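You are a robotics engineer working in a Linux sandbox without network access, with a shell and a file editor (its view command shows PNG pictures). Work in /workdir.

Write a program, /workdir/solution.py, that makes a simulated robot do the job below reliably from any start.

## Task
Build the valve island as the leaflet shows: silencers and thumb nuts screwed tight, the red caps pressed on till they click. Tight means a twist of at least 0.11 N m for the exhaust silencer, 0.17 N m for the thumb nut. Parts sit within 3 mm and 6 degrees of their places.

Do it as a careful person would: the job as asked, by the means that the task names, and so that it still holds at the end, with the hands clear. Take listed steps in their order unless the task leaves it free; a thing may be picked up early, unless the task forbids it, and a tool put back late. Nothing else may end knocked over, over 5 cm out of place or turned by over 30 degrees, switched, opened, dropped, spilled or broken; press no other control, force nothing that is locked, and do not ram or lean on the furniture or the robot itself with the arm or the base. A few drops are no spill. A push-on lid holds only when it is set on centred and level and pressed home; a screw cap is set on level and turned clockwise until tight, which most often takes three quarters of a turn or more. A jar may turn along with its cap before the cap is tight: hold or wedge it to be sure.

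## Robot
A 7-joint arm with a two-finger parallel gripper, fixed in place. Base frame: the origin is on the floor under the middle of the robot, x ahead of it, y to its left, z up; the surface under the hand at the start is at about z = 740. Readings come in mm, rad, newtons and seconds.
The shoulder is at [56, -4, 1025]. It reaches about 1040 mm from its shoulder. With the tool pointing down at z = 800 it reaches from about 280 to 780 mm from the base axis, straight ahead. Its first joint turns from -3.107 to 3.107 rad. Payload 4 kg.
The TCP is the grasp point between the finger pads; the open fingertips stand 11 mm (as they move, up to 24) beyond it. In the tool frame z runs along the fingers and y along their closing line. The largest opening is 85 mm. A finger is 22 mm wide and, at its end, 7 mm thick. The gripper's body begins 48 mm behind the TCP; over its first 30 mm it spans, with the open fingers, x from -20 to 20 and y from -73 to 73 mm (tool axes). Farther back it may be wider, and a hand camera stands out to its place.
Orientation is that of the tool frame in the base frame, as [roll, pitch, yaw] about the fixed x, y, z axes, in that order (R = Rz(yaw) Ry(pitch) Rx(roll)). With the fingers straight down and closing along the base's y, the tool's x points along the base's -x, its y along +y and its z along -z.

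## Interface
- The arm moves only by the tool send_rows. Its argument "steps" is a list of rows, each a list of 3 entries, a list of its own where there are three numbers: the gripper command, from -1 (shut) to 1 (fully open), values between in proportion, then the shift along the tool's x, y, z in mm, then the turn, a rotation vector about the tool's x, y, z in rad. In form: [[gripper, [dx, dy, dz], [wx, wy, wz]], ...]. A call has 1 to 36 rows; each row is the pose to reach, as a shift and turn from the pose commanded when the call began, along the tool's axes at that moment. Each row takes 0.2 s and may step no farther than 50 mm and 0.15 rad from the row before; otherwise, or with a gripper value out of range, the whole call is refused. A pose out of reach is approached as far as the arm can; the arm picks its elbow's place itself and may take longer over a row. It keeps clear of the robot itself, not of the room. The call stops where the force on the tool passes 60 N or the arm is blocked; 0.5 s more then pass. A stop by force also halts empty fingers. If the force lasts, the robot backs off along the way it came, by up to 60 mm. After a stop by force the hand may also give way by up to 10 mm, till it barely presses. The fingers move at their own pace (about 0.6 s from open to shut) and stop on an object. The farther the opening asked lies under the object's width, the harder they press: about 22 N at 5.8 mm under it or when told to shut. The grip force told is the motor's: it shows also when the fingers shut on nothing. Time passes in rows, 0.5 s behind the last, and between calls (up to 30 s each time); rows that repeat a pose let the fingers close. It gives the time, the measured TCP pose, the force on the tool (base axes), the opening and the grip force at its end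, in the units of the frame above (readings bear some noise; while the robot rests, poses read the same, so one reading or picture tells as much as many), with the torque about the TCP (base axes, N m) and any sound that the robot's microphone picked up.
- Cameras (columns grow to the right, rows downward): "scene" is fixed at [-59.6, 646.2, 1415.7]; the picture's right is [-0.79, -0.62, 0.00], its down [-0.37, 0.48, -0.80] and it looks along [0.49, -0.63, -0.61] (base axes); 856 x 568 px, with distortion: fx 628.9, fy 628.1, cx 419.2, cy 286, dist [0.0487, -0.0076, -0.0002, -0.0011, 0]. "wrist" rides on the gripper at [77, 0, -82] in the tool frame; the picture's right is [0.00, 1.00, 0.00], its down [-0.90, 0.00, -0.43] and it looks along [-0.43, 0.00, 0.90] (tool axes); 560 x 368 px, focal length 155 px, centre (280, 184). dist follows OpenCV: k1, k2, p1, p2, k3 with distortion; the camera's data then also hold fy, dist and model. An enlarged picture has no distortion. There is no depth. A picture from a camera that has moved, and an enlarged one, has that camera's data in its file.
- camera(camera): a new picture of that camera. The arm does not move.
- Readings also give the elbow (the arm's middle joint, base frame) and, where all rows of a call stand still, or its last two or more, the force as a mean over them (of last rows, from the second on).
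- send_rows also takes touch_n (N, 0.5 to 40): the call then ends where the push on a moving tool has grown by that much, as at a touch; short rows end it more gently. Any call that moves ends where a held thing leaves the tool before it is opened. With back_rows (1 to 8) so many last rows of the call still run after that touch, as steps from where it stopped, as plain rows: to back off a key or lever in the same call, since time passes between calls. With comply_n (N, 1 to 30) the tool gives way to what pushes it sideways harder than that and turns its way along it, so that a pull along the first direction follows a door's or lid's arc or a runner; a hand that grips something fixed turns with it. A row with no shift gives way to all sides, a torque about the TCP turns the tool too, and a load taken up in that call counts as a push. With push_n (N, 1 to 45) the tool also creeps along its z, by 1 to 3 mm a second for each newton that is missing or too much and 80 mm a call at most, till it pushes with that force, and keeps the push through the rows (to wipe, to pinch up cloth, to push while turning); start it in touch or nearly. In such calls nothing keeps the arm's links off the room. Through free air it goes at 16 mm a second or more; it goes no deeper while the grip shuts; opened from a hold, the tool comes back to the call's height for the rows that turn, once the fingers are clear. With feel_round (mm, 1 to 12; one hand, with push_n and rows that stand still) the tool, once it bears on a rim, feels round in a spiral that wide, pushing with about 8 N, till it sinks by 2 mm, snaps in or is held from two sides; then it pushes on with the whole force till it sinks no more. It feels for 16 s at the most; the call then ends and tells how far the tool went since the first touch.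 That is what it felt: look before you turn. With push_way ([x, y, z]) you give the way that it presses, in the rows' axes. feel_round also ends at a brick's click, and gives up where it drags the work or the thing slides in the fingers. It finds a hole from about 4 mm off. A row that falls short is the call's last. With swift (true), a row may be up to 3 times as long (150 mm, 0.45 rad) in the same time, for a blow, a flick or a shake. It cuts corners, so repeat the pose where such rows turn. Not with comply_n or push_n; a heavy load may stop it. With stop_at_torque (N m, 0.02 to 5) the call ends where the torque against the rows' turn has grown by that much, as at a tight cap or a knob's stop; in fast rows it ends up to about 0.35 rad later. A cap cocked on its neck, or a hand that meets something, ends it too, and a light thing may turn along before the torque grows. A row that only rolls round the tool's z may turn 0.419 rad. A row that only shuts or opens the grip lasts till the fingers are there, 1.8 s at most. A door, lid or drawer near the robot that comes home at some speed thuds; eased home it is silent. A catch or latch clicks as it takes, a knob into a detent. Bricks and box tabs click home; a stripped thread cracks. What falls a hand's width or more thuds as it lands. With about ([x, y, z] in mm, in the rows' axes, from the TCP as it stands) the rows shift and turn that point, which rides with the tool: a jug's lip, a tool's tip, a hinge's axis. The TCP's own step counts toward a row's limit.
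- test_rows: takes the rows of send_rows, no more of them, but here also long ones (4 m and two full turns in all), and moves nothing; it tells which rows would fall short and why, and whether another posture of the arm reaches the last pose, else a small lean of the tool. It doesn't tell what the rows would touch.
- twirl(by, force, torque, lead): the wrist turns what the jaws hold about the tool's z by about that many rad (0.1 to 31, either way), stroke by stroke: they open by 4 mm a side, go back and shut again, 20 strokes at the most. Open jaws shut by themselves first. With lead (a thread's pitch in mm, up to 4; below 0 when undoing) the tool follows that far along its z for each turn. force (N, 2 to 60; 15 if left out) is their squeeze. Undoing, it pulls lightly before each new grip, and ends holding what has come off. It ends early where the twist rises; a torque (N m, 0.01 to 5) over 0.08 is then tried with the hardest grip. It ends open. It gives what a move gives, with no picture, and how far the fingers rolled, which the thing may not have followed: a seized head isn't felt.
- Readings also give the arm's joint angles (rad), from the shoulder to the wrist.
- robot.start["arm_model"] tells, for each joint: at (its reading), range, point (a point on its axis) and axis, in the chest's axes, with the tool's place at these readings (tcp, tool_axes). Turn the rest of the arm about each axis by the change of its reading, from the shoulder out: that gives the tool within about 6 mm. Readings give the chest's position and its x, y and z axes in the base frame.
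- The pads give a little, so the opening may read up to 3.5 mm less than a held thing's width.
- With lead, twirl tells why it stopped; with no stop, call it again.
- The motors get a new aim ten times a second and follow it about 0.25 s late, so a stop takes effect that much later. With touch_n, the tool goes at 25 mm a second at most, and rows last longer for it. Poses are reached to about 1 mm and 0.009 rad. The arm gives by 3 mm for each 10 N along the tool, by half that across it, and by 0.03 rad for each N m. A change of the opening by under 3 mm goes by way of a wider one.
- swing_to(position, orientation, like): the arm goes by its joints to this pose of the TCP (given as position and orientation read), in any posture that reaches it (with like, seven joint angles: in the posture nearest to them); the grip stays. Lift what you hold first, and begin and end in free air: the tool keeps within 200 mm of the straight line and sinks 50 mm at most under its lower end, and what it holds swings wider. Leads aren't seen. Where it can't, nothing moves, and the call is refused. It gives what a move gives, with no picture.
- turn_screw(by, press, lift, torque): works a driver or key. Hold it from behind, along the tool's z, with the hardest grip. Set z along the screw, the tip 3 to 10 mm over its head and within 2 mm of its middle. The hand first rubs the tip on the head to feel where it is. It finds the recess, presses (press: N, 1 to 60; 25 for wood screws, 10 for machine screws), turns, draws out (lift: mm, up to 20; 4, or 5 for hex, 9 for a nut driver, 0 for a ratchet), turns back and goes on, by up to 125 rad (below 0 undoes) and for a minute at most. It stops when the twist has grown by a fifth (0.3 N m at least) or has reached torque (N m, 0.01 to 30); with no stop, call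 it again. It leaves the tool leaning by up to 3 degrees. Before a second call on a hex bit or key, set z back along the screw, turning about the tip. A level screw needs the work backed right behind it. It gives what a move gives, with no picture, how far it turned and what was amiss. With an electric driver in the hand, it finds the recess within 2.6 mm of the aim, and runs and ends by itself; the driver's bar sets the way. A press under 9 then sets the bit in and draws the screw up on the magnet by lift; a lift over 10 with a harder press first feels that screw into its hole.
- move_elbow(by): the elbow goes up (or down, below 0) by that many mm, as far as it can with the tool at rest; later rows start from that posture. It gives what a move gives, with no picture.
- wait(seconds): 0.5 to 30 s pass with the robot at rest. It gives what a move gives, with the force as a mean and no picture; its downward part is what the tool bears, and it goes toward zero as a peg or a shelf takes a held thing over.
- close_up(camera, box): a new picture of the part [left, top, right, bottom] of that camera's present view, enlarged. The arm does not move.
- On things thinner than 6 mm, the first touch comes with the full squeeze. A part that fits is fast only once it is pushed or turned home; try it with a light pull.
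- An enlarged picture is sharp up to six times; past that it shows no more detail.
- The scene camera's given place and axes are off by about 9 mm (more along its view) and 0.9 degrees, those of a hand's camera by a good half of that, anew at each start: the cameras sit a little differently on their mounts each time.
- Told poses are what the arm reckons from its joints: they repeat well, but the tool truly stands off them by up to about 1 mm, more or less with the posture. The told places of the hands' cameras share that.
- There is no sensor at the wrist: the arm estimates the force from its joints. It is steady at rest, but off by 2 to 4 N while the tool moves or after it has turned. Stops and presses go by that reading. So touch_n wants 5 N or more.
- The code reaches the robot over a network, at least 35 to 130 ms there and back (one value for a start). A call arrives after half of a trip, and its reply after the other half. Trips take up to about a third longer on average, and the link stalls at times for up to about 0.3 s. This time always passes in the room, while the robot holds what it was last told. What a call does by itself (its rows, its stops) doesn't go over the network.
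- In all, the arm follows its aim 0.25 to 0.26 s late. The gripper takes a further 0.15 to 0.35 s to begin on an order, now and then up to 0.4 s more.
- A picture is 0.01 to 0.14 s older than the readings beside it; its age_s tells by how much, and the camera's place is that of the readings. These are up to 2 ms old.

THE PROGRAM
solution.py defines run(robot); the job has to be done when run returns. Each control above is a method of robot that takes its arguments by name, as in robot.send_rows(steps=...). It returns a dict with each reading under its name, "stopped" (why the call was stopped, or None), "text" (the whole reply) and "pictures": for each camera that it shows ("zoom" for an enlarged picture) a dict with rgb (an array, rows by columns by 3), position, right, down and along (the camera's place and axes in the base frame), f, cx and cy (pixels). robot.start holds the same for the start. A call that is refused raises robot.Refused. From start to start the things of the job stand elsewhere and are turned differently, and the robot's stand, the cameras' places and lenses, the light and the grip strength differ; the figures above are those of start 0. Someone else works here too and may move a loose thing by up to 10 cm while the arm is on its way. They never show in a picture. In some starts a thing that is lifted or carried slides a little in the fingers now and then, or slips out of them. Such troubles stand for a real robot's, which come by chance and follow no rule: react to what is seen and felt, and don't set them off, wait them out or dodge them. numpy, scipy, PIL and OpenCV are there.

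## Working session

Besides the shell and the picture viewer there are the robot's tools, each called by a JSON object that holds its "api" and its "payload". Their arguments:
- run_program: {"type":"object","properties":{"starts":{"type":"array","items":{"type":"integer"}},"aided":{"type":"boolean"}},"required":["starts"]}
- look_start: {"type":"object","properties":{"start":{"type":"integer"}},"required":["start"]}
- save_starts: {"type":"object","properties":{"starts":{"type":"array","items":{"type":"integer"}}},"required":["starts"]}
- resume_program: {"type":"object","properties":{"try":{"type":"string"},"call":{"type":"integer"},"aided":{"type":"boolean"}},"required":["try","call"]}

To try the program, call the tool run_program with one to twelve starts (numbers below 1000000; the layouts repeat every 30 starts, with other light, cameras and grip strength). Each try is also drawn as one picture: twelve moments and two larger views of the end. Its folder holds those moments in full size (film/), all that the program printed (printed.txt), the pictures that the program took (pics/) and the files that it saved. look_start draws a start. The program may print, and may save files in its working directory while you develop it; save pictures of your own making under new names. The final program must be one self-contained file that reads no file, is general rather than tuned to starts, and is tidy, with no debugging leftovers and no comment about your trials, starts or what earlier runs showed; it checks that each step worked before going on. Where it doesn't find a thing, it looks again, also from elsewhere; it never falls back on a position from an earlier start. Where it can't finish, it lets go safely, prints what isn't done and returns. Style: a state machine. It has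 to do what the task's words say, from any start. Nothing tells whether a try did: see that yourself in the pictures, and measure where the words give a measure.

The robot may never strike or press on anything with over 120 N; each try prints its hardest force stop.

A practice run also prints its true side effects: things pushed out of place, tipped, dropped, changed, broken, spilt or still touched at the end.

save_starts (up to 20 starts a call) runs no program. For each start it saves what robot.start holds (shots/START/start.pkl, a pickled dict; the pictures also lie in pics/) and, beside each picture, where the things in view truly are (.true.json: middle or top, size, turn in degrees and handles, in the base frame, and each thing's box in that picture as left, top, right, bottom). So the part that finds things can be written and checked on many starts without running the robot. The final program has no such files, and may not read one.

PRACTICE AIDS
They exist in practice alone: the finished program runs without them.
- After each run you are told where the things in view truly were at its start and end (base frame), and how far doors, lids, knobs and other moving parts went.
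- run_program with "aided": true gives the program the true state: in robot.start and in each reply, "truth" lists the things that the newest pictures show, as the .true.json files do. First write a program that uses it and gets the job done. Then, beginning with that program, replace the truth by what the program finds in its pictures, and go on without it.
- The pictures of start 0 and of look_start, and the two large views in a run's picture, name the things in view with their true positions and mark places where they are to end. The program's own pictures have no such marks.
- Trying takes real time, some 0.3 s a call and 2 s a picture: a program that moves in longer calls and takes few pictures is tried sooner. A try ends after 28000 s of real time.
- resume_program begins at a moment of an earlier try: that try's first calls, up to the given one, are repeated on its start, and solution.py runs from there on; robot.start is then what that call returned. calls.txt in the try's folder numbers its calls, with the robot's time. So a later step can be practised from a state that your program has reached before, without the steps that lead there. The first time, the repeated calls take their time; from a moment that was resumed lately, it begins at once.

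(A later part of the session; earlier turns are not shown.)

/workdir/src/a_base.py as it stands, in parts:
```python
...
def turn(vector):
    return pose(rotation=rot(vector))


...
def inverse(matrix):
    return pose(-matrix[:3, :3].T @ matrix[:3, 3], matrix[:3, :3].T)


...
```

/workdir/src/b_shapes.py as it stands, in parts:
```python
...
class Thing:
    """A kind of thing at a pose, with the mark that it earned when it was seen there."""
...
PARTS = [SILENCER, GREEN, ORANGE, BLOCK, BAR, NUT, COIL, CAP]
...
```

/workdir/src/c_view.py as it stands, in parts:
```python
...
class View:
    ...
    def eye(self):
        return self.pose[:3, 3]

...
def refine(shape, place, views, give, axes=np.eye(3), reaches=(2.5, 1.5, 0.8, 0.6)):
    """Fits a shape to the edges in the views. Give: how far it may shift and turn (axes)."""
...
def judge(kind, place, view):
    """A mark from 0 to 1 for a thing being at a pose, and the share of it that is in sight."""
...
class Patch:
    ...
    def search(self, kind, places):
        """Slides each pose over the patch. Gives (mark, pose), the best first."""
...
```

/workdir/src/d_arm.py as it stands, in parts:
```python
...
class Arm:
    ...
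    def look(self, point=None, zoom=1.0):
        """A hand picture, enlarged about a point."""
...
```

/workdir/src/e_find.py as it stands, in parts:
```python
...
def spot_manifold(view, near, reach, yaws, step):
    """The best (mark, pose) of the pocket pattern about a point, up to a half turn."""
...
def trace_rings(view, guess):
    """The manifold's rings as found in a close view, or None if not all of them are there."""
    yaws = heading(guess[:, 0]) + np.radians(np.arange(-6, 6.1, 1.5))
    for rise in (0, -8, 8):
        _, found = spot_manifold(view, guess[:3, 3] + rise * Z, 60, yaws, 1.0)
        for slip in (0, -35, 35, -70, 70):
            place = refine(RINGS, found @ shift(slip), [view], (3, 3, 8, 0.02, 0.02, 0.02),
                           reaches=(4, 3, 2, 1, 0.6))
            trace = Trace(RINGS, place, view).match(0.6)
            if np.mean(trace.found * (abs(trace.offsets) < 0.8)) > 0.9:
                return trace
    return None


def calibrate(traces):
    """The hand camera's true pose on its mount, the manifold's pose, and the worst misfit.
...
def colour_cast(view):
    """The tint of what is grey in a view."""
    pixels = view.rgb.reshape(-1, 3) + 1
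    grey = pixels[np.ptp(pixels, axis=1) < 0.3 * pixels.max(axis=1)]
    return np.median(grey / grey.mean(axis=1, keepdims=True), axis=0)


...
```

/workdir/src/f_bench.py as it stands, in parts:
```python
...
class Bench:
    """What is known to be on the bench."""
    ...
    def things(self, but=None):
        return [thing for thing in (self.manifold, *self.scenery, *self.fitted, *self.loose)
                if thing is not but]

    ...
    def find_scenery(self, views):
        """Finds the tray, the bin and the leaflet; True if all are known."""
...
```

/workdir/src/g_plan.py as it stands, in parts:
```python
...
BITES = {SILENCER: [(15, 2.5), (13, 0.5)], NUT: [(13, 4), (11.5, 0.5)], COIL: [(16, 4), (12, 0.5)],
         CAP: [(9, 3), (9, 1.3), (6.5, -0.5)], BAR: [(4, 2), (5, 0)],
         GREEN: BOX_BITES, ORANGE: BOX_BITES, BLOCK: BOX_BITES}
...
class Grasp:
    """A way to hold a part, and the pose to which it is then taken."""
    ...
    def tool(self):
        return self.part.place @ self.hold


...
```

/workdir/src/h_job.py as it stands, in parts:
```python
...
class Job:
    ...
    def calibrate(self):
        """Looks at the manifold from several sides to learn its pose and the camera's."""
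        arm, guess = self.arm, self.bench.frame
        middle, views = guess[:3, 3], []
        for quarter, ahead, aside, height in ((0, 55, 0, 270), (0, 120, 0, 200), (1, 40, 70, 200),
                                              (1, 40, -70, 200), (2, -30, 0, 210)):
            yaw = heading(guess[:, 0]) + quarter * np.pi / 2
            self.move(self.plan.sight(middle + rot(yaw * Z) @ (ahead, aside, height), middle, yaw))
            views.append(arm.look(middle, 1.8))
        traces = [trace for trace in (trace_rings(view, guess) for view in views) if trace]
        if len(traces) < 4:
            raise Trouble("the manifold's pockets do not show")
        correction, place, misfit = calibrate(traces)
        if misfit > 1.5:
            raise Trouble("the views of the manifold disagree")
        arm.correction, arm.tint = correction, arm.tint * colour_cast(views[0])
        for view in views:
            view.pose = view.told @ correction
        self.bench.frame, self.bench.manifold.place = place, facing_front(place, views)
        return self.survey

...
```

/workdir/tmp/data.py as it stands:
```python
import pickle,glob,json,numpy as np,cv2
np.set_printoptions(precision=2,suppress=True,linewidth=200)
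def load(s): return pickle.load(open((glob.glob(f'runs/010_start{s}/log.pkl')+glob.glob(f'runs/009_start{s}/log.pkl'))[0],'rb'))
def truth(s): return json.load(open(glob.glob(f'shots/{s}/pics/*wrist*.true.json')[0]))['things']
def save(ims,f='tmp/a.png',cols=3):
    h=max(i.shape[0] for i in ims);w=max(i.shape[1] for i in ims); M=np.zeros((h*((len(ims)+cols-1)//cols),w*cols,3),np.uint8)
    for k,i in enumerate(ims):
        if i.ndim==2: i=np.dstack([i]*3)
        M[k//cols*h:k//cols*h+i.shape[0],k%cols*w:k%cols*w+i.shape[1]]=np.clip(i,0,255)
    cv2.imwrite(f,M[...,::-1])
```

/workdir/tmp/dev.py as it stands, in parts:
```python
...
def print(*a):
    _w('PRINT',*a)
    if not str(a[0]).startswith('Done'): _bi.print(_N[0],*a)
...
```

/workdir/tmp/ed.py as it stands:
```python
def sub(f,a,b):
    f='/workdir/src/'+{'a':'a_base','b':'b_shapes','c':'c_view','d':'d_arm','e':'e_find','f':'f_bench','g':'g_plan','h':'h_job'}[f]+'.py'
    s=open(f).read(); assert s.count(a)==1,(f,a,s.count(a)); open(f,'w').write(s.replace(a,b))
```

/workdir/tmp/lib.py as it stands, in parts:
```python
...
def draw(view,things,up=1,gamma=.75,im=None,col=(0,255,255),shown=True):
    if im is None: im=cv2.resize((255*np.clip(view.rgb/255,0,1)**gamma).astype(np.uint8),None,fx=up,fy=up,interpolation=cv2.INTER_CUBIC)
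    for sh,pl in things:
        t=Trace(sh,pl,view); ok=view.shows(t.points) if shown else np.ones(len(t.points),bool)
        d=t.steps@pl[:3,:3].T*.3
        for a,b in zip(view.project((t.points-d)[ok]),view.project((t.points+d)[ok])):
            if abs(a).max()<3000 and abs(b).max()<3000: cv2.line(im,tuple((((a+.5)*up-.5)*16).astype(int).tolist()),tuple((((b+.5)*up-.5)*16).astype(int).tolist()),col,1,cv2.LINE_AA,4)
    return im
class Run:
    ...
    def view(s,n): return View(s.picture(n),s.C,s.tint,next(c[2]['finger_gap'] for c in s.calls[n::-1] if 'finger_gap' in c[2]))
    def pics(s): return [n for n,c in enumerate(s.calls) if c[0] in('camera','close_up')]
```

```bash
cd /workdir; cat >> tmp/lib.py <<'EOF'
def calibrated(name):
    R=Run(name); P=R.pics()
    m,M=spot_manifold(R.view(P[0]),np.array([400,0,771.]),800,np.radians(np.arange(0,180,4)),2.5)
    if M[:2,1]@M[:2,3]<0: M=M@turn(np.pi*Z)
    V=[R.view(n) for n in P[1:6]]
    R.C,R.M,_=calibrate([t for t in (trace_rings(v,M) for v in V) if t]); R.tint=colour_cast(V[0]); return R
EOF
python3 - <<'EOF'
exec(open('tmp/ed.py').read())
sub('e','''            if np.mean(trace.found * (abs(trace.offsets) < 0.8)) > 0.9:
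                return trace''','''            hits, rows = trace.found * (abs(trace.offsets) < 1.1), np.round(trace.local[:, 0] / 35)
            if all(hits[rows == row].mean() > 0.6 for row in np.unique(rows)):
                return trace''')
sub('e','for rise in (0, -8, 8):','for rise in (0, -8, 8, -16, 16):')
sub('h','views.append(arm.look(middle, 1.8))','views.append(arm.look(middle, 2.0))')
EOF
cat > tmp/t1.py <<'EOF'
exec(open('tmp/lib.py').read())
R=calibrated('011_start0'); P=R.pics(); B=Bench(R.M)
W=[R.view(n) for n in P[6:18:2]]; B.find_scenery(W)
ims=[draw(v,[(t.shape,t.place) for t in B.things()]) for v in W[1::2]]
import re
L=open(R.dir+'/trace.txt').read().split('\n')
G=[(int(re.search(r'#(\d+)',L[i-1])[1]),l) for i,l in enumerate(L) if 'GAUGE' in l]
KN={k.name:k for k in PARTS}
for n,l in [G[0],G[5],G[8]]:
    v=R.view(n); k=KN[re.search(r'GAUGE (.*?) \[',l)[1]]
    g=Grasp(Thing(k,np.eye(4)),Y,-Z,BITES[k][0]); best=None
    for f in (np.eye(4),turn(np.pi*Z)):
        e=v.tool@inverse(g.hold)@f; p=refine(k.shape,e,[v],(2,.5,2,0,.03,0),v.tool[:3,:3]); m=judge(k,p,v)[0]
        if best is None or m>best[0]: best=(m,p,e)
    print(l,best[0],v.tool[:3,:3].T@(best[1]-best[2])[:3,3]); ims.append(draw(v,[(k.shape,best[1])]))
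save(ims)
EOF
python3 tmp/t1.py
```

```text
  GAUGE silencer [-0.73, -0.24, 1.81] 0.010 mark 0.91 0.9112178723212978 [-1.6  -0.12  3.25]
  GAUGE green valve [-0.52, -0.52, -1.11] 0.046 mark 0.73 0.7343965864147701 [ 1.27 -0.38 -0.74]
  GAUGE blanking block [-0.98, 0.09, 1.23] 0.025 mark 0.79 0.8253138039012813 [-1.61 -0.11  1.42]
```

View /workdir/tmp/a.png

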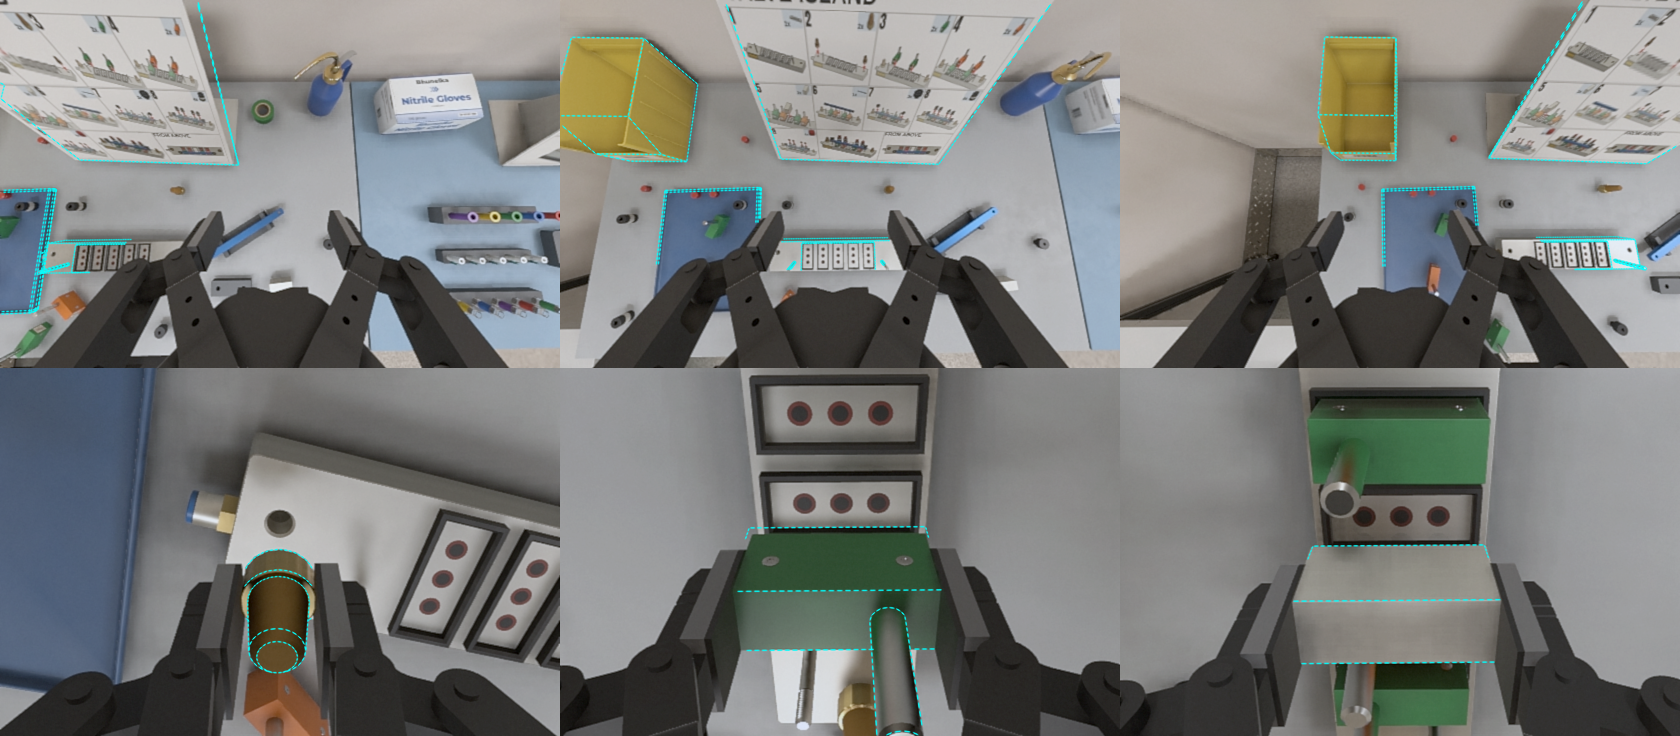

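```bash
cd /workdir; wc -l src/*; cat build.sh; cat src/a_base.py src/b_shapes.py
```

```text
  103 src/a_base.py
  227 src/b_shapes.py
  268 src/c_view.py
  175 src/d_arm.py
  194 src/e_find.py
  143 src/f_bench.py
  247 src/g_plan.py
  525 src/h_job.py
 1882 total
#!/bin/bash
cd /workdir; cat src/[a-z]_*.py > solution.py
[ "$1" = dev ] && cat tmp/dev.py >> solution.py
python3 -m py_compile solution.py && wc -l solution.py
"""Builds the valve island that the leaflet shows.

The hand camera is calibrated on the manifold, the bench is surveyed, and a state machine
takes each part through: find, pick, (set down nearer or upright), fit, check.
Lengths are in mm and angles in rad; poses are 4 x 4 matrices in the base frame.
"""
import re
from copy import copy
from functools import lru_cache
from itertools import product

import cv2
import numpy as np
from numpy.lib.stride_tricks import sliding_window_view
from scipy.optimize import least_squares
from scipy.spatial import ConvexHull
from scipy.spatial.transform import Rotation


class Trouble(Exception):
    """A step did not go as planned; the state machine decides what follows."""


# ---------------------------------------------------------------- geometry

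X, Y, Z = np.eye(3)


def pose(position=(0, 0, 0), rotation=None):
    matrix = np.eye(4)
    matrix[:3, 3] = position
    if rotation is not None:
        matrix[:3, :3] = rotation
    return matrix


def rot(vector):
    return Rotation.from_rotvec(vector).as_matrix()


def rotvec(matrix):
    return Rotation.from_matrix(matrix[:3, :3]).as_rotvec()


def turn(vector):
    return pose(rotation=rot(vector))


def shift(x=0.0, y=0.0, z=0.0):
    return pose((x, y, z))


def inverse(matrix):
    return pose(-matrix[:3, :3].T @ matrix[:3, 3], matrix[:3, :3].T)


def apply(matrix, points):
    return np.asarray(points, float) @ matrix[:3, :3].T + matrix[:3, 3]


def norm(vector):
    return np.linalg.norm(vector, axis=-1)


def unit(vector):
    return vector / np.maximum(norm(vector)[..., None], 1e-12)


def wrap(angle):
    return (angle + np.pi) % (2 * np.pi) - np.pi


def heading(vector):
    return np.arctan2(vector[1], vector[0])


def ramp(value, low, high):
    """0 at low, 1 at high, in proportion between them."""
    return np.clip((value - low) / (high - low), 0, 1)


DOWN = turn(np.pi * X)


def pointing_down(position, yaw, lean=(0, 0, 0)):
    """A tool pose with the fingers down, then leant by a level rotation vector."""
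    return pose(position) @ turn(lean) @ turn(yaw * Z) @ DOWN


def bend(first, second):
    """The shortest rotation vector that takes one unit vector to another."""
    axis = np.cross(first, second)
    if norm(axis) < 1e-6:
        return np.pi * (first @ second < 0) * unit(np.cross(first, (0.0, 1.0, 0.0)))
    return unit(axis) * np.arctan2(norm(axis), first @ second)


def yaw_and_lean(tool):
    """The inverse of pointing_down."""
    lean = bend(-Z, tool[:3, 2])
    return heading(rot(-lean) @ tool[:3, 0]), lean


# ---------------------------------------------------------------- shapes


class Solid:
    """A convex piece of a shape. A plain piece does not have the shape's colour."""

    def __init__(self, corners, plain=False):
        self.corners, self.plain = np.array(corners, float), plain
        self.hull = ConvexHull(self.corners)
        self.planes = np.unique(self.hull.equations.round(5), axis=0)

    def edges(self):
        """Each edge with the normals of the faces on its two sides."""
        for face, neighbours in enumerate(self.hull.neighbors):
            for k, other in enumerate(neighbours):
                sides = self.hull.equations[[face, other], :3]
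                if other > face and sides[0] @ sides[1] < 0.9999:
                    yield *self.corners[np.delete(self.hull.simplices[face], k)], sides


def box(xs, ys, zs, plain=False):
    return Solid(list(product(xs, ys, zs)), plain)


def lathe(*profile, at=(0, 0), plain=False, sides=24):
    """A round piece from its (radius, height) profile."""
    angles = np.arange(sides) * 2 * np.pi / sides
    circle = np.c_[np.cos(angles), np.sin(angles)] * np.pi / sides / np.sin(np.pi / sides)
    return Solid([(*(at + r * c), z) for r, z in profile for c in circle], plain)


def spot(radius, z, at=(0, 0), plain=True):
    """A round mark or the mouth of a hole on a level face."""
    return lathe((radius, z - 0.08), (radius, z + 0.08), at=at, plain=plain, sides=16)


class Shape:
    """A rigid body made of convex solids, with points along their edges."""

    def __init__(self, *solids, spacing=2.0):
        self.solids = solids
        self.planes = np.vstack([solid.planes for solid in solids])
        self.firsts = np.cumsum([0] + [len(solid.planes) for solid in solids[:-1]])
        self.plain = np.array([solid.plain for solid in solids])
        self.corners = np.vstack([solid.corners for solid in solids])
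        self.middle = (self.corners.min(0) + self.corners.max(0)) / 2
        self.half = self.corners.max(0) - self.middle
        self.radius = norm(self.corners - self.middle).max()
        points, steps, sides, shares = [], [], [], []
        for start, end, normals in (edge for solid in solids for edge in solid.edges()):
            count = int(np.ceil(norm(end - start) / spacing))
            points += [start + (end - start) * (k + 0.5) / count for k in range(count)]
            steps += [(end - start) / count] * count
            sides += [normals] * count
            shares += [min(45 / norm(end - start), 1)] * count  # long edges must not outvote short
        self.points, self.steps = np.array(points), np.array(steps)
        self.sides, self.shares = np.array(sides), np.array(shares)
        self.sharp = np.sum(self.sides[:, 0] * self.sides[:, 1], axis=1) < 0.85

    def heights(self, place):
        """The lowest and the highest z of the shape at a pose."""
        z = self.corners @ place[2, :3] + place[2, 3]
        return z.min(), z.max()

    def distance(self, points):
        """How far points lie outside the shape at least; below 0 inside."""
        heights = points @ self.planes[:, :3].T + self.planes[:, 3]
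        return np.maximum.reduceat(heights, self.firsts, axis=1).min(axis=1)

    def cast(self, eye, points, grow=-0.02):
        """The first solid on each ray from the eye, and its range (1 at the point itself)."""
        rate = (points - eye) @ self.planes[:, :3].T + 1e-9
        reach = (grow - self.planes[:, :3] @ eye - self.planes[:, 3]) / rate
        enter = np.maximum.reduceat(np.where(rate < 0, reach, 0), self.firsts, axis=1)
        leave = np.minimum.reduceat(np.where(rate > 0, reach, np.inf), self.firsts, axis=1)
        enter[enter >= leave] = np.inf
        return enter.argmin(axis=1), enter.min(axis=1)

    def outline(self, eye):
        """The edge points in sight of an eye, and which of them lie on a silhouette."""
        facing = np.einsum("nsk,nk->ns", self.sides, eye - self.points) > 0
        rim = facing[:, 0] != facing[:, 1]
        index = np.flatnonzero(rim | (facing[:, 0] & self.sharp))
        index = index[self.cast(eye, self.points[index])[1] >= 1]
        return index, rim[index]

    def rests(self):
        """The poses in which the shape lies still on a level surface."""
        volumes = [solid.hull.volume for solid in self.solids]
        weight = np.average([s.corners.mean(0) for s in self.solids], axis=0, weights=volumes)
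        hull = Shape(Solid(self.corners), spacing=1e3)
        for *normal, offset in hull.planes:
            normal = unit(np.array(normal))
            foot = weight - normal * (normal @ weight + offset - 0.01)
            if hull.distance(foot[None])[0] < 0.011:
                rest = turn(bend(normal, -Z))
                yield shift(*-apply(rest, self.middle)[:2], -offset) @ rest


class Kind:
    """A sort of thing: its shape (standing on its foot), its colour and how it can lie."""

    def __init__(self, name, colour, shape, round_=False, twins=(), loose=True):
        self.name, self.colour, self.shape = name, colour, shape
        self.round, self.loose = round_, loose
        self.twins = [np.eye(4)] + [pose(shape.middle) @ turn(np.pi * axis) @ pose(-shape.middle)
                                    for axis in twins]
        self.rests = [np.eye(4)]
        for rest in shape.rests() if loose else ():
            if not any(self.lie_alike(rest @ twin, known)
                       for twin in self.twins for known in self.rests):
                self.rests.append(rest)

    def lie_alike(self, first, second):
        return norm((first[2, :3] - second[2, :3])[2 * self.round:]) < 0.15

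    def yaws(self, rest):
        """The turns about the vertical in which a rest looks different."""
        if self.round and abs(rest[2, 2]) > 0.99:
            return [0.0]
        half = any(norm((rest @ twin)[2, :3] - rest[2, :3]) < 0.1 for twin in self.twins[1:])
        count = int(max(self.shape.radius * 1.1, 16))
        return np.arange(0, np.pi if half else 2 * np.pi, np.pi / (count // 2))


class Thing:
    """A kind of thing at a pose, with the mark that it earned when it was seen there."""

    def __init__(self, kind, place, mark=1.0):
        self.kind, self.shape, self.mark = kind, kind.shape, mark
        self.place = max((place @ twin for twin in kind.twins), key=lambda p: round(p[2, 2], 3))

    @property
    def upright(self):
        return self.place[2, 2] > 0.95

    @property
    def middle(self):
        return apply(self.place, self.shape.middle)



STEM = np.array([0.0, 13.0, 62.0])
POCKETS = [-70.0, -35.0, 0.0, 35.0, 70.0]
PORTS = [(-140.0, 8.0), (140.0, 8.0)]
STUDS = [(-101.0, -14.0), (101.0, -14.0)]
STUD_TOP = 44.0
MANIFOLD_HEIGHT = 31.0
TRAY_FLOOR = 4.0
BAR_REST = 16.0

BODY = box((-10, 10), (-26, 26), (0, 28))
VALVE = Shape(BODY, lathe((4.5, 28), (4.5, 60.8), (3.4, 62), at=STEM[:2], plain=True, sides=16))
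GREEN = Kind("green valve", "green", VALVE)
ORANGE = Kind("orange valve", "orange", VALVE)
BLOCK = Kind("blanking block", "bright", Shape(BODY), twins=(X, Y, Z))
SILENCER = Kind("silencer", "bronze", round_=True, shape=Shape(
    lathe((3.8, 0), (4.5, 1), (4.5, 8.4), sides=16), lathe((11.1, 8.4), (11.1, 19.7)),
    lathe((8.9, 19.7), (7.1, 39.8), (5, 42))))
NUT = Kind("thumb nut", "dark", round_=True, shape=Shape(
    lathe((6.6, 0), (6.6, 8.4)), lathe((12.6, 8.4), (12.6, 17.8)), spot(3.8, 17.8, plain=False),
    spot(3.8, 0, plain=False)))
COIL = Kind("coil", "dark", round_=True, twins=(X,), shape=Shape(
    lathe((11.5, 0), (11.5, 8.6)), lathe((11.5, 8.6), (11.5, 15.9), plain=True),
    lathe((11.5, 15.9), (11.5, 24.6)), spot(5, 24.6, plain=False), spot(5, 0, plain=False)))
CAP = Kind("red cap", "red", round_=True, shape=Shape(
    lathe((8.5, 0), (8.5, 11.5), (7, 13)), spot(4.8, 0, plain=False)))
BAR = Kind("clamp bar", "blue", twins=(X, Y, Z), shape=Shape(
    box((-112, 112), (-8, 8), (0, 8)),
    *[spot(3.6, z, (x, 0)) for x, _ in STUDS for z in (0, 8)], spacing=4))
PARTS = [SILENCER, GREEN, ORANGE, BLOCK, BAR, NUT, COIL, CAP]

RINGS = Shape(*[spot(4.4, 0, (x, y)) for x in POCKETS for y in (-14, 0, 14)], spacing=3)
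MANIFOLD = Kind("manifold", None, loose=False, shape=Shape(
    box((-157, 157), (-32.5, 32.5), (-MANIFOLD_HEIGHT, 0)),
    box((-83.5, 83.5), (-29.7, 29.7), (0, 6)), box((-175, -157), (-10, 10), (-26, -5)),
    *[lathe((3, 0), (3, STUD_TOP), at=at, sides=8) for at in STUDS], spacing=6))
TRAY = Kind("tray", "slate", loose=False, twins=(Z,), shape=Shape(
    box((-120, 120), (-145, 145), (0, TRAY_FLOOR)),
    *[box((115 * s, 120 * s), (-145, 145), (0, 10)) for s in (-1, 1)],
    *[box((-120, 120), (140 * s, 145 * s), (0, 10)) for s in (-1, 1)], spacing=10))
TRAY_OUTLINE = Kind("tray", "slate", loose=False, twins=(Z,), shape=Shape(
    box((-120, 120), (-145, 145), (0, 9)), spacing=10))
BIN = Kind("bin", "yellow", loose=False, shape=Shape(Solid(
    [(x, y, z) for x in (-75, 75) for y, z in ((0, 0), (0, 60), (55, 125), (230, 125), (230, 0))]),
    spacing=10))
LEAFLET = Kind("leaflet", "bright", loose=False, shape=Shape(Solid(
    [(x, y, z) for x in (-214, 214) for y, z in ((0, 0), (4, 0), (162, 259), (166, 259))]),
    spacing=10))
HOLDER = Kind("holder", "grey", loose=False, twins=(Z,), shape=Shape(
    box((-47, 47), (-17.5, 17.5), (0, 12)),
    *[spot(5, 12, (x, 0), plain=False) for x in (-30, 30)], spacing=4))
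REST = Kind("bar rest", "dark", loose=False, twins=(Z,), shape=Shape(
    box((-65, 65), (-22.5, 22.5), (0, 4)),
    *[box((50 * s, 60 * s), (-21, 21), (4, BAR_REST)) for s in (-1, 1)], spacing=4))
STRAYS = {colour: Kind("unknown thing", colour, loose=False, shape=Shape(
    lathe((radius, 0), (radius, height), sides=8), spacing=8))
    for colour, radius, height in (("red", 10, 20), ("bronze", 14, 42), ("green", 24, 45),
                                   ("orange", 24, 45), ("blue", 30, 70))}


def fingertip(gap):
    """How far the fingertips stand beyond the TCP at an opening."""
    return np.sqrt(57.15 ** 2 - (gap / 2 - 5.3) ** 2) - 32.85


@lru_cache(maxsize=None)
def hand_shape(gap, whole=True):
    """The gripper in the tool frame; the whole of it has the camera and the wrist too."""
    tip, inner = fingertip(gap), gap / 2
    solids = [box((-20, 20), (-42, 42), (-100, -48))]
    if whole:
        solids += [box((-38, 38), (-38, 38), (-330, -100)), box((-54, -31), (-16, 16), (-121, -82)),
                   box((64, 97), (-22, 22), (-114, -84)), box((32, 77), (-45, 45), (-168, -135))]
    for side in (-1, 1):
        def piece(half_width, *section):
            return Solid([(x, side * y, z) for x in (-half_width, half_width) for y, z in section])
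        solids += [
            piece(11, (inner, tip), (inner + 7.5, tip), (inner, tip - 37.5),
                  (inner + 7.5, tip - 37.5)),
            piece(7, (inner + 7.5, tip - 6.5), (inner + 12, tip - 6.5), (inner + 14.5, tip - 37),
                  (inner + 7.5, tip - 37)),
            piece(19, (inner, tip - 38), (inner + 29, tip - 35), (inner + 32.5, tip - 48),
                  (min(inner + 58, 75), -50), (30, -85), (8, -58))]
    return Shape(*solids, spacing=7)
```

```bash
cd /workdir; cat src/c_view.py src/d_arm.py
```

```text
# ---------------------------------------------------------------- pictures

CAMERA_MOUNT = pose((76.9, 0, -80.85), rot(-0.4453 * Y) @ rot(np.pi / 2 * Z))
WRIST_PICTURE = np.array([560, 368])
WRIST_FOCAL = 155.1
FULL_GAP = 85.0

# hue, half its range (degrees) and least saturation
HUES = {"red": (357, 15, 0.33), "orange": (20, 8, 0.38), "bronze": (39, 11, 0.33),
        "yellow": (48, 9, 0.45), "green": (135, 32, 0.25), "blue": (212, 14, 0.5),
        "slate": (218, 12, 0.24)}


def sample(image, pixels):
    """Bilinear values of an image at an array of pixels (n x m x 2)."""
    pixels = np.clip(pixels, -1e4, 1e4).astype(np.float32)
    return cv2.remap(image, pixels[..., 0], pixels[..., 1], cv2.INTER_LINEAR,
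                     borderMode=cv2.BORDER_REPLICATE)


def blur(image, sigma):
    return cv2.GaussianBlur(image, (0, 0), sigma)


def grid(xs, ys):
    return np.dstack(np.meshgrid(xs, ys)).astype(float)


def colour_map(rgb, colour, ground):
    """How far each pixel has a colour, from 0 to 1; ground is the bench's brightness."""
    hue, saturation, value = cv2.split(cv2.cvtColor(rgb, cv2.COLOR_RGB2HSV))
    if colour == "dark":
        return ramp(value / ground, 0.8, 0.6) * ramp(saturation, 0.45, 0.3)
    if colour == "grey":
        return ramp(value / ground, 0.88, 0.78) * ramp(saturation, 0.3, 0.2)
    if colour == "bright":
        return ramp(value / ground, 1.06, 1.18) * ramp(saturation, 0.25, 0.17)
    middle, width, least = HUES[colour]
    return (ramp(abs((hue - middle + 180) % 360 - 180), width + 2, width - 2)
            * ramp(saturation, least - 0.08, least + 0.08))


class View:
    """A picture with the pose of its camera. Screens are things that may hide a part of it."""

    def __init__(self, picture, correction=np.eye(4), tint=np.ones(3), gap=None):
        self.rgb = (np.asarray(picture["rgb"]) / tint).astype(np.float32)
        axes = np.array([picture["right"], picture["down"], picture["along"]], float).T
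        self.told = pose(picture["position"], Rotation.from_matrix(axes).as_matrix())
        self.tool = self.told @ inverse(CAMERA_MOUNT)
        self.focal = picture["f"]
        self.centre = np.array([picture["cx"], picture["cy"]]) - 0.5
        self.screens = [] if gap is None else [(hand_shape(round(gap), False), self.tool)]
        self.pose = self.told @ correction

    @property
    def eye(self):
        return self.pose[:3, 3]

    def behind(self, things):
        """The same view with more things that screen it."""
        view = copy(self)
        view.screens = self.screens + [(thing.shape, thing.place) for thing in things]
        return view

    def project(self, points):
        local = (points - self.eye) @ self.pose[:3, :3]
        return local[..., :2] / np.maximum(local[..., 2:], 1e-3) * self.focal + self.centre

    def rays(self, pixels):
        return (pixels - self.centre) / self.focal @ self.pose[:3, :2].T + self.pose[:3, 2]

    def on_level(self, point, z):
        """Where the ray through a point meets the level plane at height z."""
        return self.eye + (point - self.eye) * (z - self.eye[2]) / (point[2] - self.eye[2])

    def scale(self, point):
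        """Pixels per mm at a point."""
        return self.focal / max((point - self.eye) @ self.pose[:3, 2], 1.0)

    def shows(self, points):
        """Which points are inside the picture and not screened."""
        pixels = self.project(points)
        shown = np.all((pixels >= 1) & (pixels <= np.array(self.rgb.shape[1::-1]) - 2), axis=-1)
        for shape, place in self.screens:
            back = inverse(place)
            shown[shown] = shape.cast(apply(back, self.eye), apply(back, points[shown]),
                                      grow=0.8)[1] > 1
        return shown

    def resample(self, points):
        """The picture at a regular array of points, and which of them it shows."""
        pixels = self.project(points)
        coarse = points[::3, ::3]
        shown = self.shows(coarse.reshape(-1, 3)).reshape(coarse.shape[:2])
        shown = shown.repeat(3, 0).repeat(3, 1)[:points.shape[0], :points.shape[1]]
        steps = norm(np.diff(pixels, axis=1))[shown[:, 1:]]
        smooth = blur(self.rgb, max(0.4 * np.median(steps), 0.3)) if len(steps) else self.rgb
        return sample(smooth, pixels), shown

    def plan(self, cells, z):
        """The picture as it falls on the cells of a level plane."""
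        return self.resample(np.dstack([cells, np.full(cells.shape[:2], z)]))

    def facing(self, point, step, half):
        """The view turned to a point, with pixels of step mm there, and which are valid."""
        view, way = copy(self), point - self.eye
        view.pose = pose(self.eye, rot(bend(self.pose[:3, 2], unit(way))) @ self.pose[:3, :3])
        view.focal, view.centre = norm(way) / step, np.full(2, float(half))
        cells = grid(np.arange(2 * half + 1), np.arange(2 * half + 1))
        view.rgb, valid = self.resample(self.eye + norm(way) * view.rays(cells))
        return view, valid


class Trace:
    """The edges of a shape as a view should show them."""

    def __init__(self, shape, place, view):
        self.shape, self.place, self.view = shape, place, view
        self.eye = apply(inverse(place), view.eye)
        index, self.rim = shape.outline(self.eye)
        self.local, self.steps = shape.points[index], shape.steps[index]
        self.points = apply(place, self.local)
        self.pixels = view.project(self.points)
        along = view.project(self.points + self.steps @ place[:3, :3].T) - self.pixels
        self.normals = unit(along)[:, ::-1] * (1, -1)
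        self.weights = norm(along) * np.where(self.rim, 1.0, 0.5) * shape.shares[index]

    def probes(self, depth, colour):
        """Points on both sides of the silhouettes, whether they have the colour, and weights.

        Of a bright thing only the top is brighter than the bench, so its sides do not count."""
        rim = self.local[self.rim]
        across = depth * unit(np.cross(rim - self.eye, self.steps[self.rim]))
        points = np.vstack([rim + across, rim - across])
        solid, reach = self.shape.cast(self.eye, points)
        coloured = np.isfinite(reach) & ~self.shape.plain[solid]
        weights = np.tile(self.weights[self.rim], 2)
        if colour == "bright":
            hits = apply(self.place, self.eye + np.minimum(reach, 9)[:, None] * (points - self.eye))
            weights[coloured & (hits[:, 2] < self.shape.heights(self.place)[1] - 1)] *= 0.01
        return apply(self.place, points), coloured, weights

    def match(self, reach):
        """Looks across each edge, up to reach mm, for the edge in the picture."""
        scale = self.view.scale(apply(self.place, self.shape.middle))
        span = max(reach * scale, 1.3)
        step = max(span / 12, 0.35)
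        offsets = step * np.arange(-int(span / step) - 3, int(span / step) + 4)
        line = self.pixels[:, None] + offsets[:, None] * self.normals[:, None]
        along = self.normals[:, None, ::-1] * (1, -1) * max(0.4 * scale, 1)
        profile = sum(sample(self.view.rgb, line + k * along) for k in (-1, 0, 1)) / 3
        profile = cv2.GaussianBlur(profile, (5, 1), 1.0)
        slope = norm(profile[:, 3:-1] - profile[:, 1:-3])
        contrast = norm(profile[:, 4:] - profile[:, :-4]) / (norm(profile[:, 2:-2]) + 40)
        peaks = (slope[:, 1:-1] >= slope[:, :-2]) & (slope[:, 1:-1] > slope[:, 2:])
        appeal = (peaks * np.sqrt(contrast[:, 1:-1])
                  * np.exp(-(offsets[3:-3] / span) ** 2))
        rows, best = np.arange(len(line)), appeal.argmax(axis=1) + 1
        left, top, right = (slope[rows, best + k] for k in (-1, 0, 1))
        self.offsets = offsets[best + 2] + step * (right - left) / (
            2 * np.maximum(2 * top - left - right, 1e-6))
        self.shown = self.view.shows(self.points)
        self.found = (ramp(contrast[rows, best], 0.02, 0.08) * peaks[rows, best - 1]
                      * self.shown)
        self.targets = self.pixels + np.clip(self.offsets, -span, span)[:, None] * self.normals
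        self.slack = max(0.25 * span, 0.4)
        return self

    def misses(self, place, view=None):
        """How far the edges of the shape at a pose miss the edges found, in pixels."""
        pixels = (view or self.view).project(apply(place, self.local))
        return np.sum((pixels - self.targets) * self.normals, axis=1)


def nudge(place, frame, change):
    """A pose shifted and turned by six numbers in the axes of a frame."""
    return frame @ pose(change[:3], rot(change[3:])) @ inverse(frame) @ place


def refine(shape, place, views, give, axes=np.eye(3), reaches=(2.5, 1.5, 0.8, 0.6)):
    """Fits a shape to the edges in the views. Give: how far it may shift and turn (axes)."""
    frame, give = pose(apply(place, shape.middle), axes), np.array(give, float)
    free = np.flatnonzero(give)
    change = np.zeros(6)
    for reach in reaches:
        traces = [Trace(shape, nudge(place, frame, change), view).match(reach) for view in views]
        trust = np.concatenate([t.found * np.minimum(t.weights / 6, 1) for t in traces])
        slack = np.concatenate([np.full(len(t.local), t.slack) for t in traces])

        def misses(change):
            moved = nudge(place, frame, change)
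            return np.concatenate([trace.misses(moved) for trace in traces]) / slack

        miss = misses(change)
        slopes = np.array([misses(change + 1e-3 * give * row) - miss
                           for row in np.eye(6)[free]]).T * 1e3
        step = np.zeros(len(free))
        for _ in range(4):
            weighed = slopes.T * trust / (1 + (miss + slopes @ step) ** 2)
            step = -np.linalg.solve(weighed @ slopes + np.eye(len(free)),
                                    weighed @ miss + change[free] / give[free])
        change[free] += step * give[free]
    return nudge(place, frame, change)


def judge(kind, place, view):
    """A mark from 0 to 1 for a thing being at a pose, and the share of it that is in sight."""
    coarse = max(kind.shape.radius / 120, 1)
    trace = Trace(kind.shape, place, view).match(0.9 * coarse)
    weights = trace.weights * trace.shown
    if weights.sum() < 0.15 * trace.weights.sum():
        return 0.0, 0.0
    scale = view.scale(apply(place, kind.shape.middle))
    near = ramp(abs(trace.offsets) / max(0.7 * coarse * scale, 1), 1.2, 0.6)
    mark = np.average(trace.found * near, weights=weights)
    if kind.colour:
        points, coloured, share = trace.probes(1.8 * coarse, kind.colour)
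        share = share * view.shows(points) + 1e-9
        rgb = sample(view.rgb, view.project(points)[None])
        colour = colour_map(rgb, kind.colour, np.median(rgb[0, ~coloured].max(axis=1)) + 1)[0]
        mark = 0.6 * mark + 0.4 * (np.average(colour[coloured], weights=share[coloured])
                                   - np.average(colour[~coloured], weights=share[~coloured]))
    return mark, weights.sum() / trace.weights.sum()


class Patch:
    """The edges and colours about a point of a view, for trying many poses on them."""

    def __init__(self, view, point, radius, slide):
        self.step = max(radius / 32, 1.0)
        self.slide = int(slide / self.step)
        self.half = int(1.25 * radius / self.step) + self.slide + 4
        self.view, self.valid = view.facing(point, self.step, self.half)
        logs = np.log(blur(self.view.rgb, 0.5) + 15)
        gx, gy = np.gradient(logs, axis=1), np.gradient(logs, axis=0)
        total = np.sqrt(np.sum(gx ** 2 + gy ** 2, axis=2)) + 1e-6
        ridge = ramp(total, 0.03, 0.13) * (total / cv2.dilate(total, np.ones((3, 3)))) ** 2
        self.edges = [blur(ridge * (norm(gx * np.cos(a) + gy * np.sin(a)) / total) ** 6, 0.8)
                      for a in np.arange(8) * np.pi / 8]

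    def search(self, kind, places):
        """Slides each pose over the patch. Gives (mark, pose), the best first."""
        ground = np.median(self.view.rgb.max(axis=2)[self.valid]) + 1
        colour = colour_map(self.view.rgb, kind.colour, ground) if kind.colour else 0 * self.valid
        layers = (np.array([*self.edges, colour]) * self.valid).astype(np.float32)
        size = 2 * self.slide + 1
        windows = sliding_window_view(layers, (size, size), axis=(1, 2))
        results = []
        for place in places:
            trace = Trace(kind.shape, place, self.view)
            points, coloured, share = trace.probes(1.8 * self.step, kind.colour)
            share = np.where(coloured, share / share[coloured].sum(),
                             -share / share[~coloured].sum())
            layer = np.r_[np.round(heading(trace.normals.T) * 8 / np.pi) % 8, np.full(len(share), 8)]
            pixels = np.vstack([trace.pixels, self.view.project(points)]) - self.slide
            columns, rows = np.clip(np.round(pixels), 0, windows.shape[1] - 1).astype(int).T
            weights = np.r_[1.5 * trace.weights / trace.weights.sum(), 0.7 * share]
            marks = np.tensordot(weights.astype(np.float32),
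                                 windows[layer.astype(int), rows, columns], 1)
            best = np.array(np.unravel_index(marks.argmax(), marks.shape))[::-1] - self.slide
            middle = apply(place, kind.shape.middle)
            ray = self.view.rays(self.view.project(middle) + best)
            moved = self.view.on_level(self.view.eye + ray, middle[2])
            results.append((marks.max(), pose(moved - middle) @ place))
        return sorted(results, key=lambda result: -result[0])


# ---------------------------------------------------------------- the arm

POSE_SCATTER = np.array([0.35, 0.003])  # of the tool about its command: mm, rad
GIVE = 0.3  # of the arm along the tool, mm per N


class Arm:
    """Moves the tool through poses of the base frame and keeps track of the commanded pose."""

    def __init__(self, robot):
        self.robot = robot
        model, chest = robot.start["arm_model"], np.array(robot.start["chest position"])
        joints = chest + model["point"]
        self.shoulder = np.array([*joints[0, :2], joints[1, 2]])
        self.upper, self.fore = norm(joints[3] - joints[1]), norm(joints[5] - joints[3])
        self.hand = norm(joints[5] - chest - model["tcp"])
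        self.limits = np.array(model["range"])
        self.correction, self.tint = np.eye(4), np.ones(3)
        self.bias, self.pictures = np.zeros(3), 0
        self.opening, self.clicked = FULL_GAP, False
        self.aim, self.doubt = np.eye(4), np.ones(2)
        self.take(robot.start)
        self.seen(robot.start["pictures"]["wrist"])

    # readings

    def take(self, reply, expected=None):
        """Notes a reply; True if the tool is where it was expected.

        Readings scatter about the commanded pose, which is therefore filtered from them."""
        self.reply = reply
        self.gap, self.joints = reply["finger_gap"], np.array(reply["joint angles"])
        self.stopped, self.heard = reply.get("stopped") or "", str(reply.get("heard") or "")
        self.force = np.array(reply.get("mean force") or reply["contact_force"])
        self.tool = pose(np.array(reply["position"]) + self.bias,
                         Rotation.from_euler("xyz", reply["orientation"]).as_matrix())
        if expected is None:
            self.aim, self.doubt = self.tool.copy(), 9 * POSE_SCATTER ** 2
            return False
        off, twist = self.tool[:3, 3] - expected[:3, 3], rotvec(self.tool @ inverse(expected))
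        self.doubt += (self.doubt[1] * norm(expected[:3, 3] - self.aim[:3, 3]) ** 2 + 0.002, 1e-7)
        agrees = np.array([norm(off) < 3 + 2 * np.sqrt(self.doubt[0]), norm(twist) < 0.02])
        gain = np.where(agrees, self.doubt / (self.doubt + POSE_SCATTER ** 2), 1)
        self.aim = pose(expected[:3, 3] + gain[0] * off, rot(gain[1] * twist) @ expected[:3, :3])
        self.doubt = gain * POSE_SCATTER ** 2
        if self.stopped:
            self.aim[:3, 3], self.doubt[0] = self.tool[:3, 3], 4.0
        return agrees.all() and not self.stopped

    def seen(self, picture):
        """Makes a view of a hand picture, and keeps the readings in step with its pose."""
        view = View(picture, self.correction, self.tint, self.gap)
        self.pictures += 1
        change = (view.tool[:3, 3] - self.reply["position"] - self.bias) / min(self.pictures, 12)
        self.bias = self.bias + change
        self.aim[:3, 3] += change
        self.tool = view.tool
        return view

    def look(self, point=None, zoom=1.0):
        """A hand picture, enlarged about a point."""
        if point is None:
            return self.seen(self.robot.camera(camera="wrist")["pictures"]["wrist"])
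        local = apply(inverse(self.tool @ CAMERA_MOUNT @ self.correction), point)
        half = WRIST_PICTURE / 2 / zoom
        middle = local[:2] / max(local[2], 1.0) * WRIST_FOCAL + WRIST_PICTURE / 2
        middle = np.clip(middle, half, WRIST_PICTURE - half)
        frame = [int(round(v)) for v in (*(middle - half), *(middle + half))]
        return self.seen(self.robot.close_up(camera="wrist", box=frame)["pictures"]["zoom"])

    # reach

    def reaches(self, tool):
        """Whether the arm takes a tool pose with its elbow up, away from its limits."""
        wrist = tool[:3, 3] - self.hand * tool[:3, 2] - self.shoulder
        cosine = (wrist @ wrist - self.upper ** 2 - self.fore ** 2) / (2 * self.upper * self.fore)
        elbow = np.arccos(np.clip(cosine, -1, 1))
        pitch = (np.arctan2(norm(wrist[:2]), wrist[2])
                 - np.arctan2(self.fore * np.sin(elbow), self.upper + self.fore * np.cos(elbow)))
        local = (rot(heading(wrist) * Z) @ rot((pitch + elbow) * Y)).T @ tool[:3, :3]
        roll = np.arctan(local[1, 2] / (local[0, 2] + 1e-9))
        local = rot(-roll * Z) @ local
        flex = np.arctan2(local[0, 2], local[2, 2])
        spin = wrap(np.pi - heading((rot(-flex * Y) @ local)[:, 0]))
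        angles = np.array([heading(wrist), pitch, 0, elbow, -roll, flex, spin])
        return bool(np.all(angles > self.limits[:, 0] + 0.1) and elbow > 0.35 and abs(spin) < 2.7
                    and np.all(angles < self.limits[:, 1] - 0.05) and abs(self.spin(tool)) < 2.7)

    def outward(self, point):
        return np.r_[point[:2] - self.shoulder[:2], 0.0]

    def spin(self, tool):
        """The tool's yaw against the outward direction; the last joint follows this closely."""
        return wrap(yaw_and_lean(tool)[0] - heading(self.outward(tool[:3, 3])))

    def arc(self, start, end, count):
        """Poses from start to end round the shoulder, turning the way the last joint allows."""
        def polar(tool):
            way = self.outward(tool[:3, 3])
            lean = rot(-heading(way) * Z) @ yaw_and_lean(tool)[1]
            return np.r_[heading(way), norm(way), tool[2, 3], self.spin(tool), lean]

        first, last = polar(start), polar(end)
        first[3] = self.joints[6] + wrap(first[3] - self.joints[6])
        poses = []
        for azimuth, radius, z, spin, *lean in np.linspace(first, last, count + 1)[1:]:
            round_ = rot(azimuth * Z)
            x, y, _ = self.shoulder + radius * round_[:, 0]
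            poses.append(pointing_down((x, y, z), azimuth + spin, round_ @ lean))
        return poses

    def swing(self, start, end, finer=1):
        """An arc in steps that a row may take, or finer."""
        poses = [start] + self.arc(start, end, 12)
        steps = [inverse(a) @ b for a, b in zip(poses, poses[1:])]
        rows = 12 * max(max(norm(s[:3, 3]) / 45, norm(rotvec(s)) / 0.14) for s in steps)
        return self.arc(start, end, finer * int(np.ceil(rows + 1e-6)))

    @staticmethod
    def line(start, end, step):
        """Poses along a straight line, at most step apart."""
        way, twist = end[:3, 3] - start[:3, 3], rotvec(end @ inverse(start))
        count = int(np.ceil(max(norm(way) / step, norm(twist) / 0.12, 1e-6)))
        return [pose(start[:3, 3] + way * t, rot(twist * t) @ start[:3, :3])
                for t in np.linspace(0, 1, count + 1)[1:]]

    # motion

    def rows(self, poses):
        local = [inverse(self.aim) @ target for target in poses]
        grip = float(np.clip(2 * self.opening / FULL_GAP - 1, -1, 1))
        return [[grip, p[:3, 3].tolist(), rotvec(p).tolist()] for p in local]

    def follow(self, poses, **options):
        """Goes through the poses; True if nothing stopped the move."""
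        while poses:
            too_far = [norm(rotvec(inverse(self.aim) @ p)) > 2.9 for p in poses[:36]]
            count = (too_far + [True]).index(True)
            reply = self.robot.send_rows(steps=self.rows(poses[:count]), **options)
            if not self.take(reply, poses[count - 1]):
                return False
            poses = poses[count:]
        return True

    def straight(self, target, step=20.0, **options):
        return self.follow(self.line(self.aim, target, step), **options)

    def grip(self, opening):
        self.opening = opening
        self.follow([self.aim])

    def push(self, force, rows=8, **options):
        """Presses along the tool with a force. The command then lies beyond the tool."""
        self.take(self.robot.send_rows(steps=self.rows([self.aim] * rows), push_n=force, **options))
        self.clicked = any(sound in self.heard for sound in ("click", "snap"))
        if not self.stopped:
            self.aim = self.aim @ shift(z=GIVE * max(-self.force @ self.tool[:3, 2], 0))

    def ease(self):
        """Takes the push off what the tool bears on."""
        if (inverse(self.tool) @ self.aim)[2, 3] > 1:
            self.follow([self.tool])

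    def twirl(self, angle, **options):
        """Turns a part in strokes; gives the twist that it ended at, or 0 if it turned freely."""
        self.take(self.robot.twirl(by=float(angle), **options))
        self.opening = self.gap
        told = re.search(r"about ([\d.]+) N m", self.stopped)
        return float(told[1]) if told else options["torque"] * ("rose to" in self.stopped)

    def raise_elbow(self):
        if abs(self.joints[2]) > 0.35:
            self.take(self.robot.move_elbow(by=200), self.aim)
```

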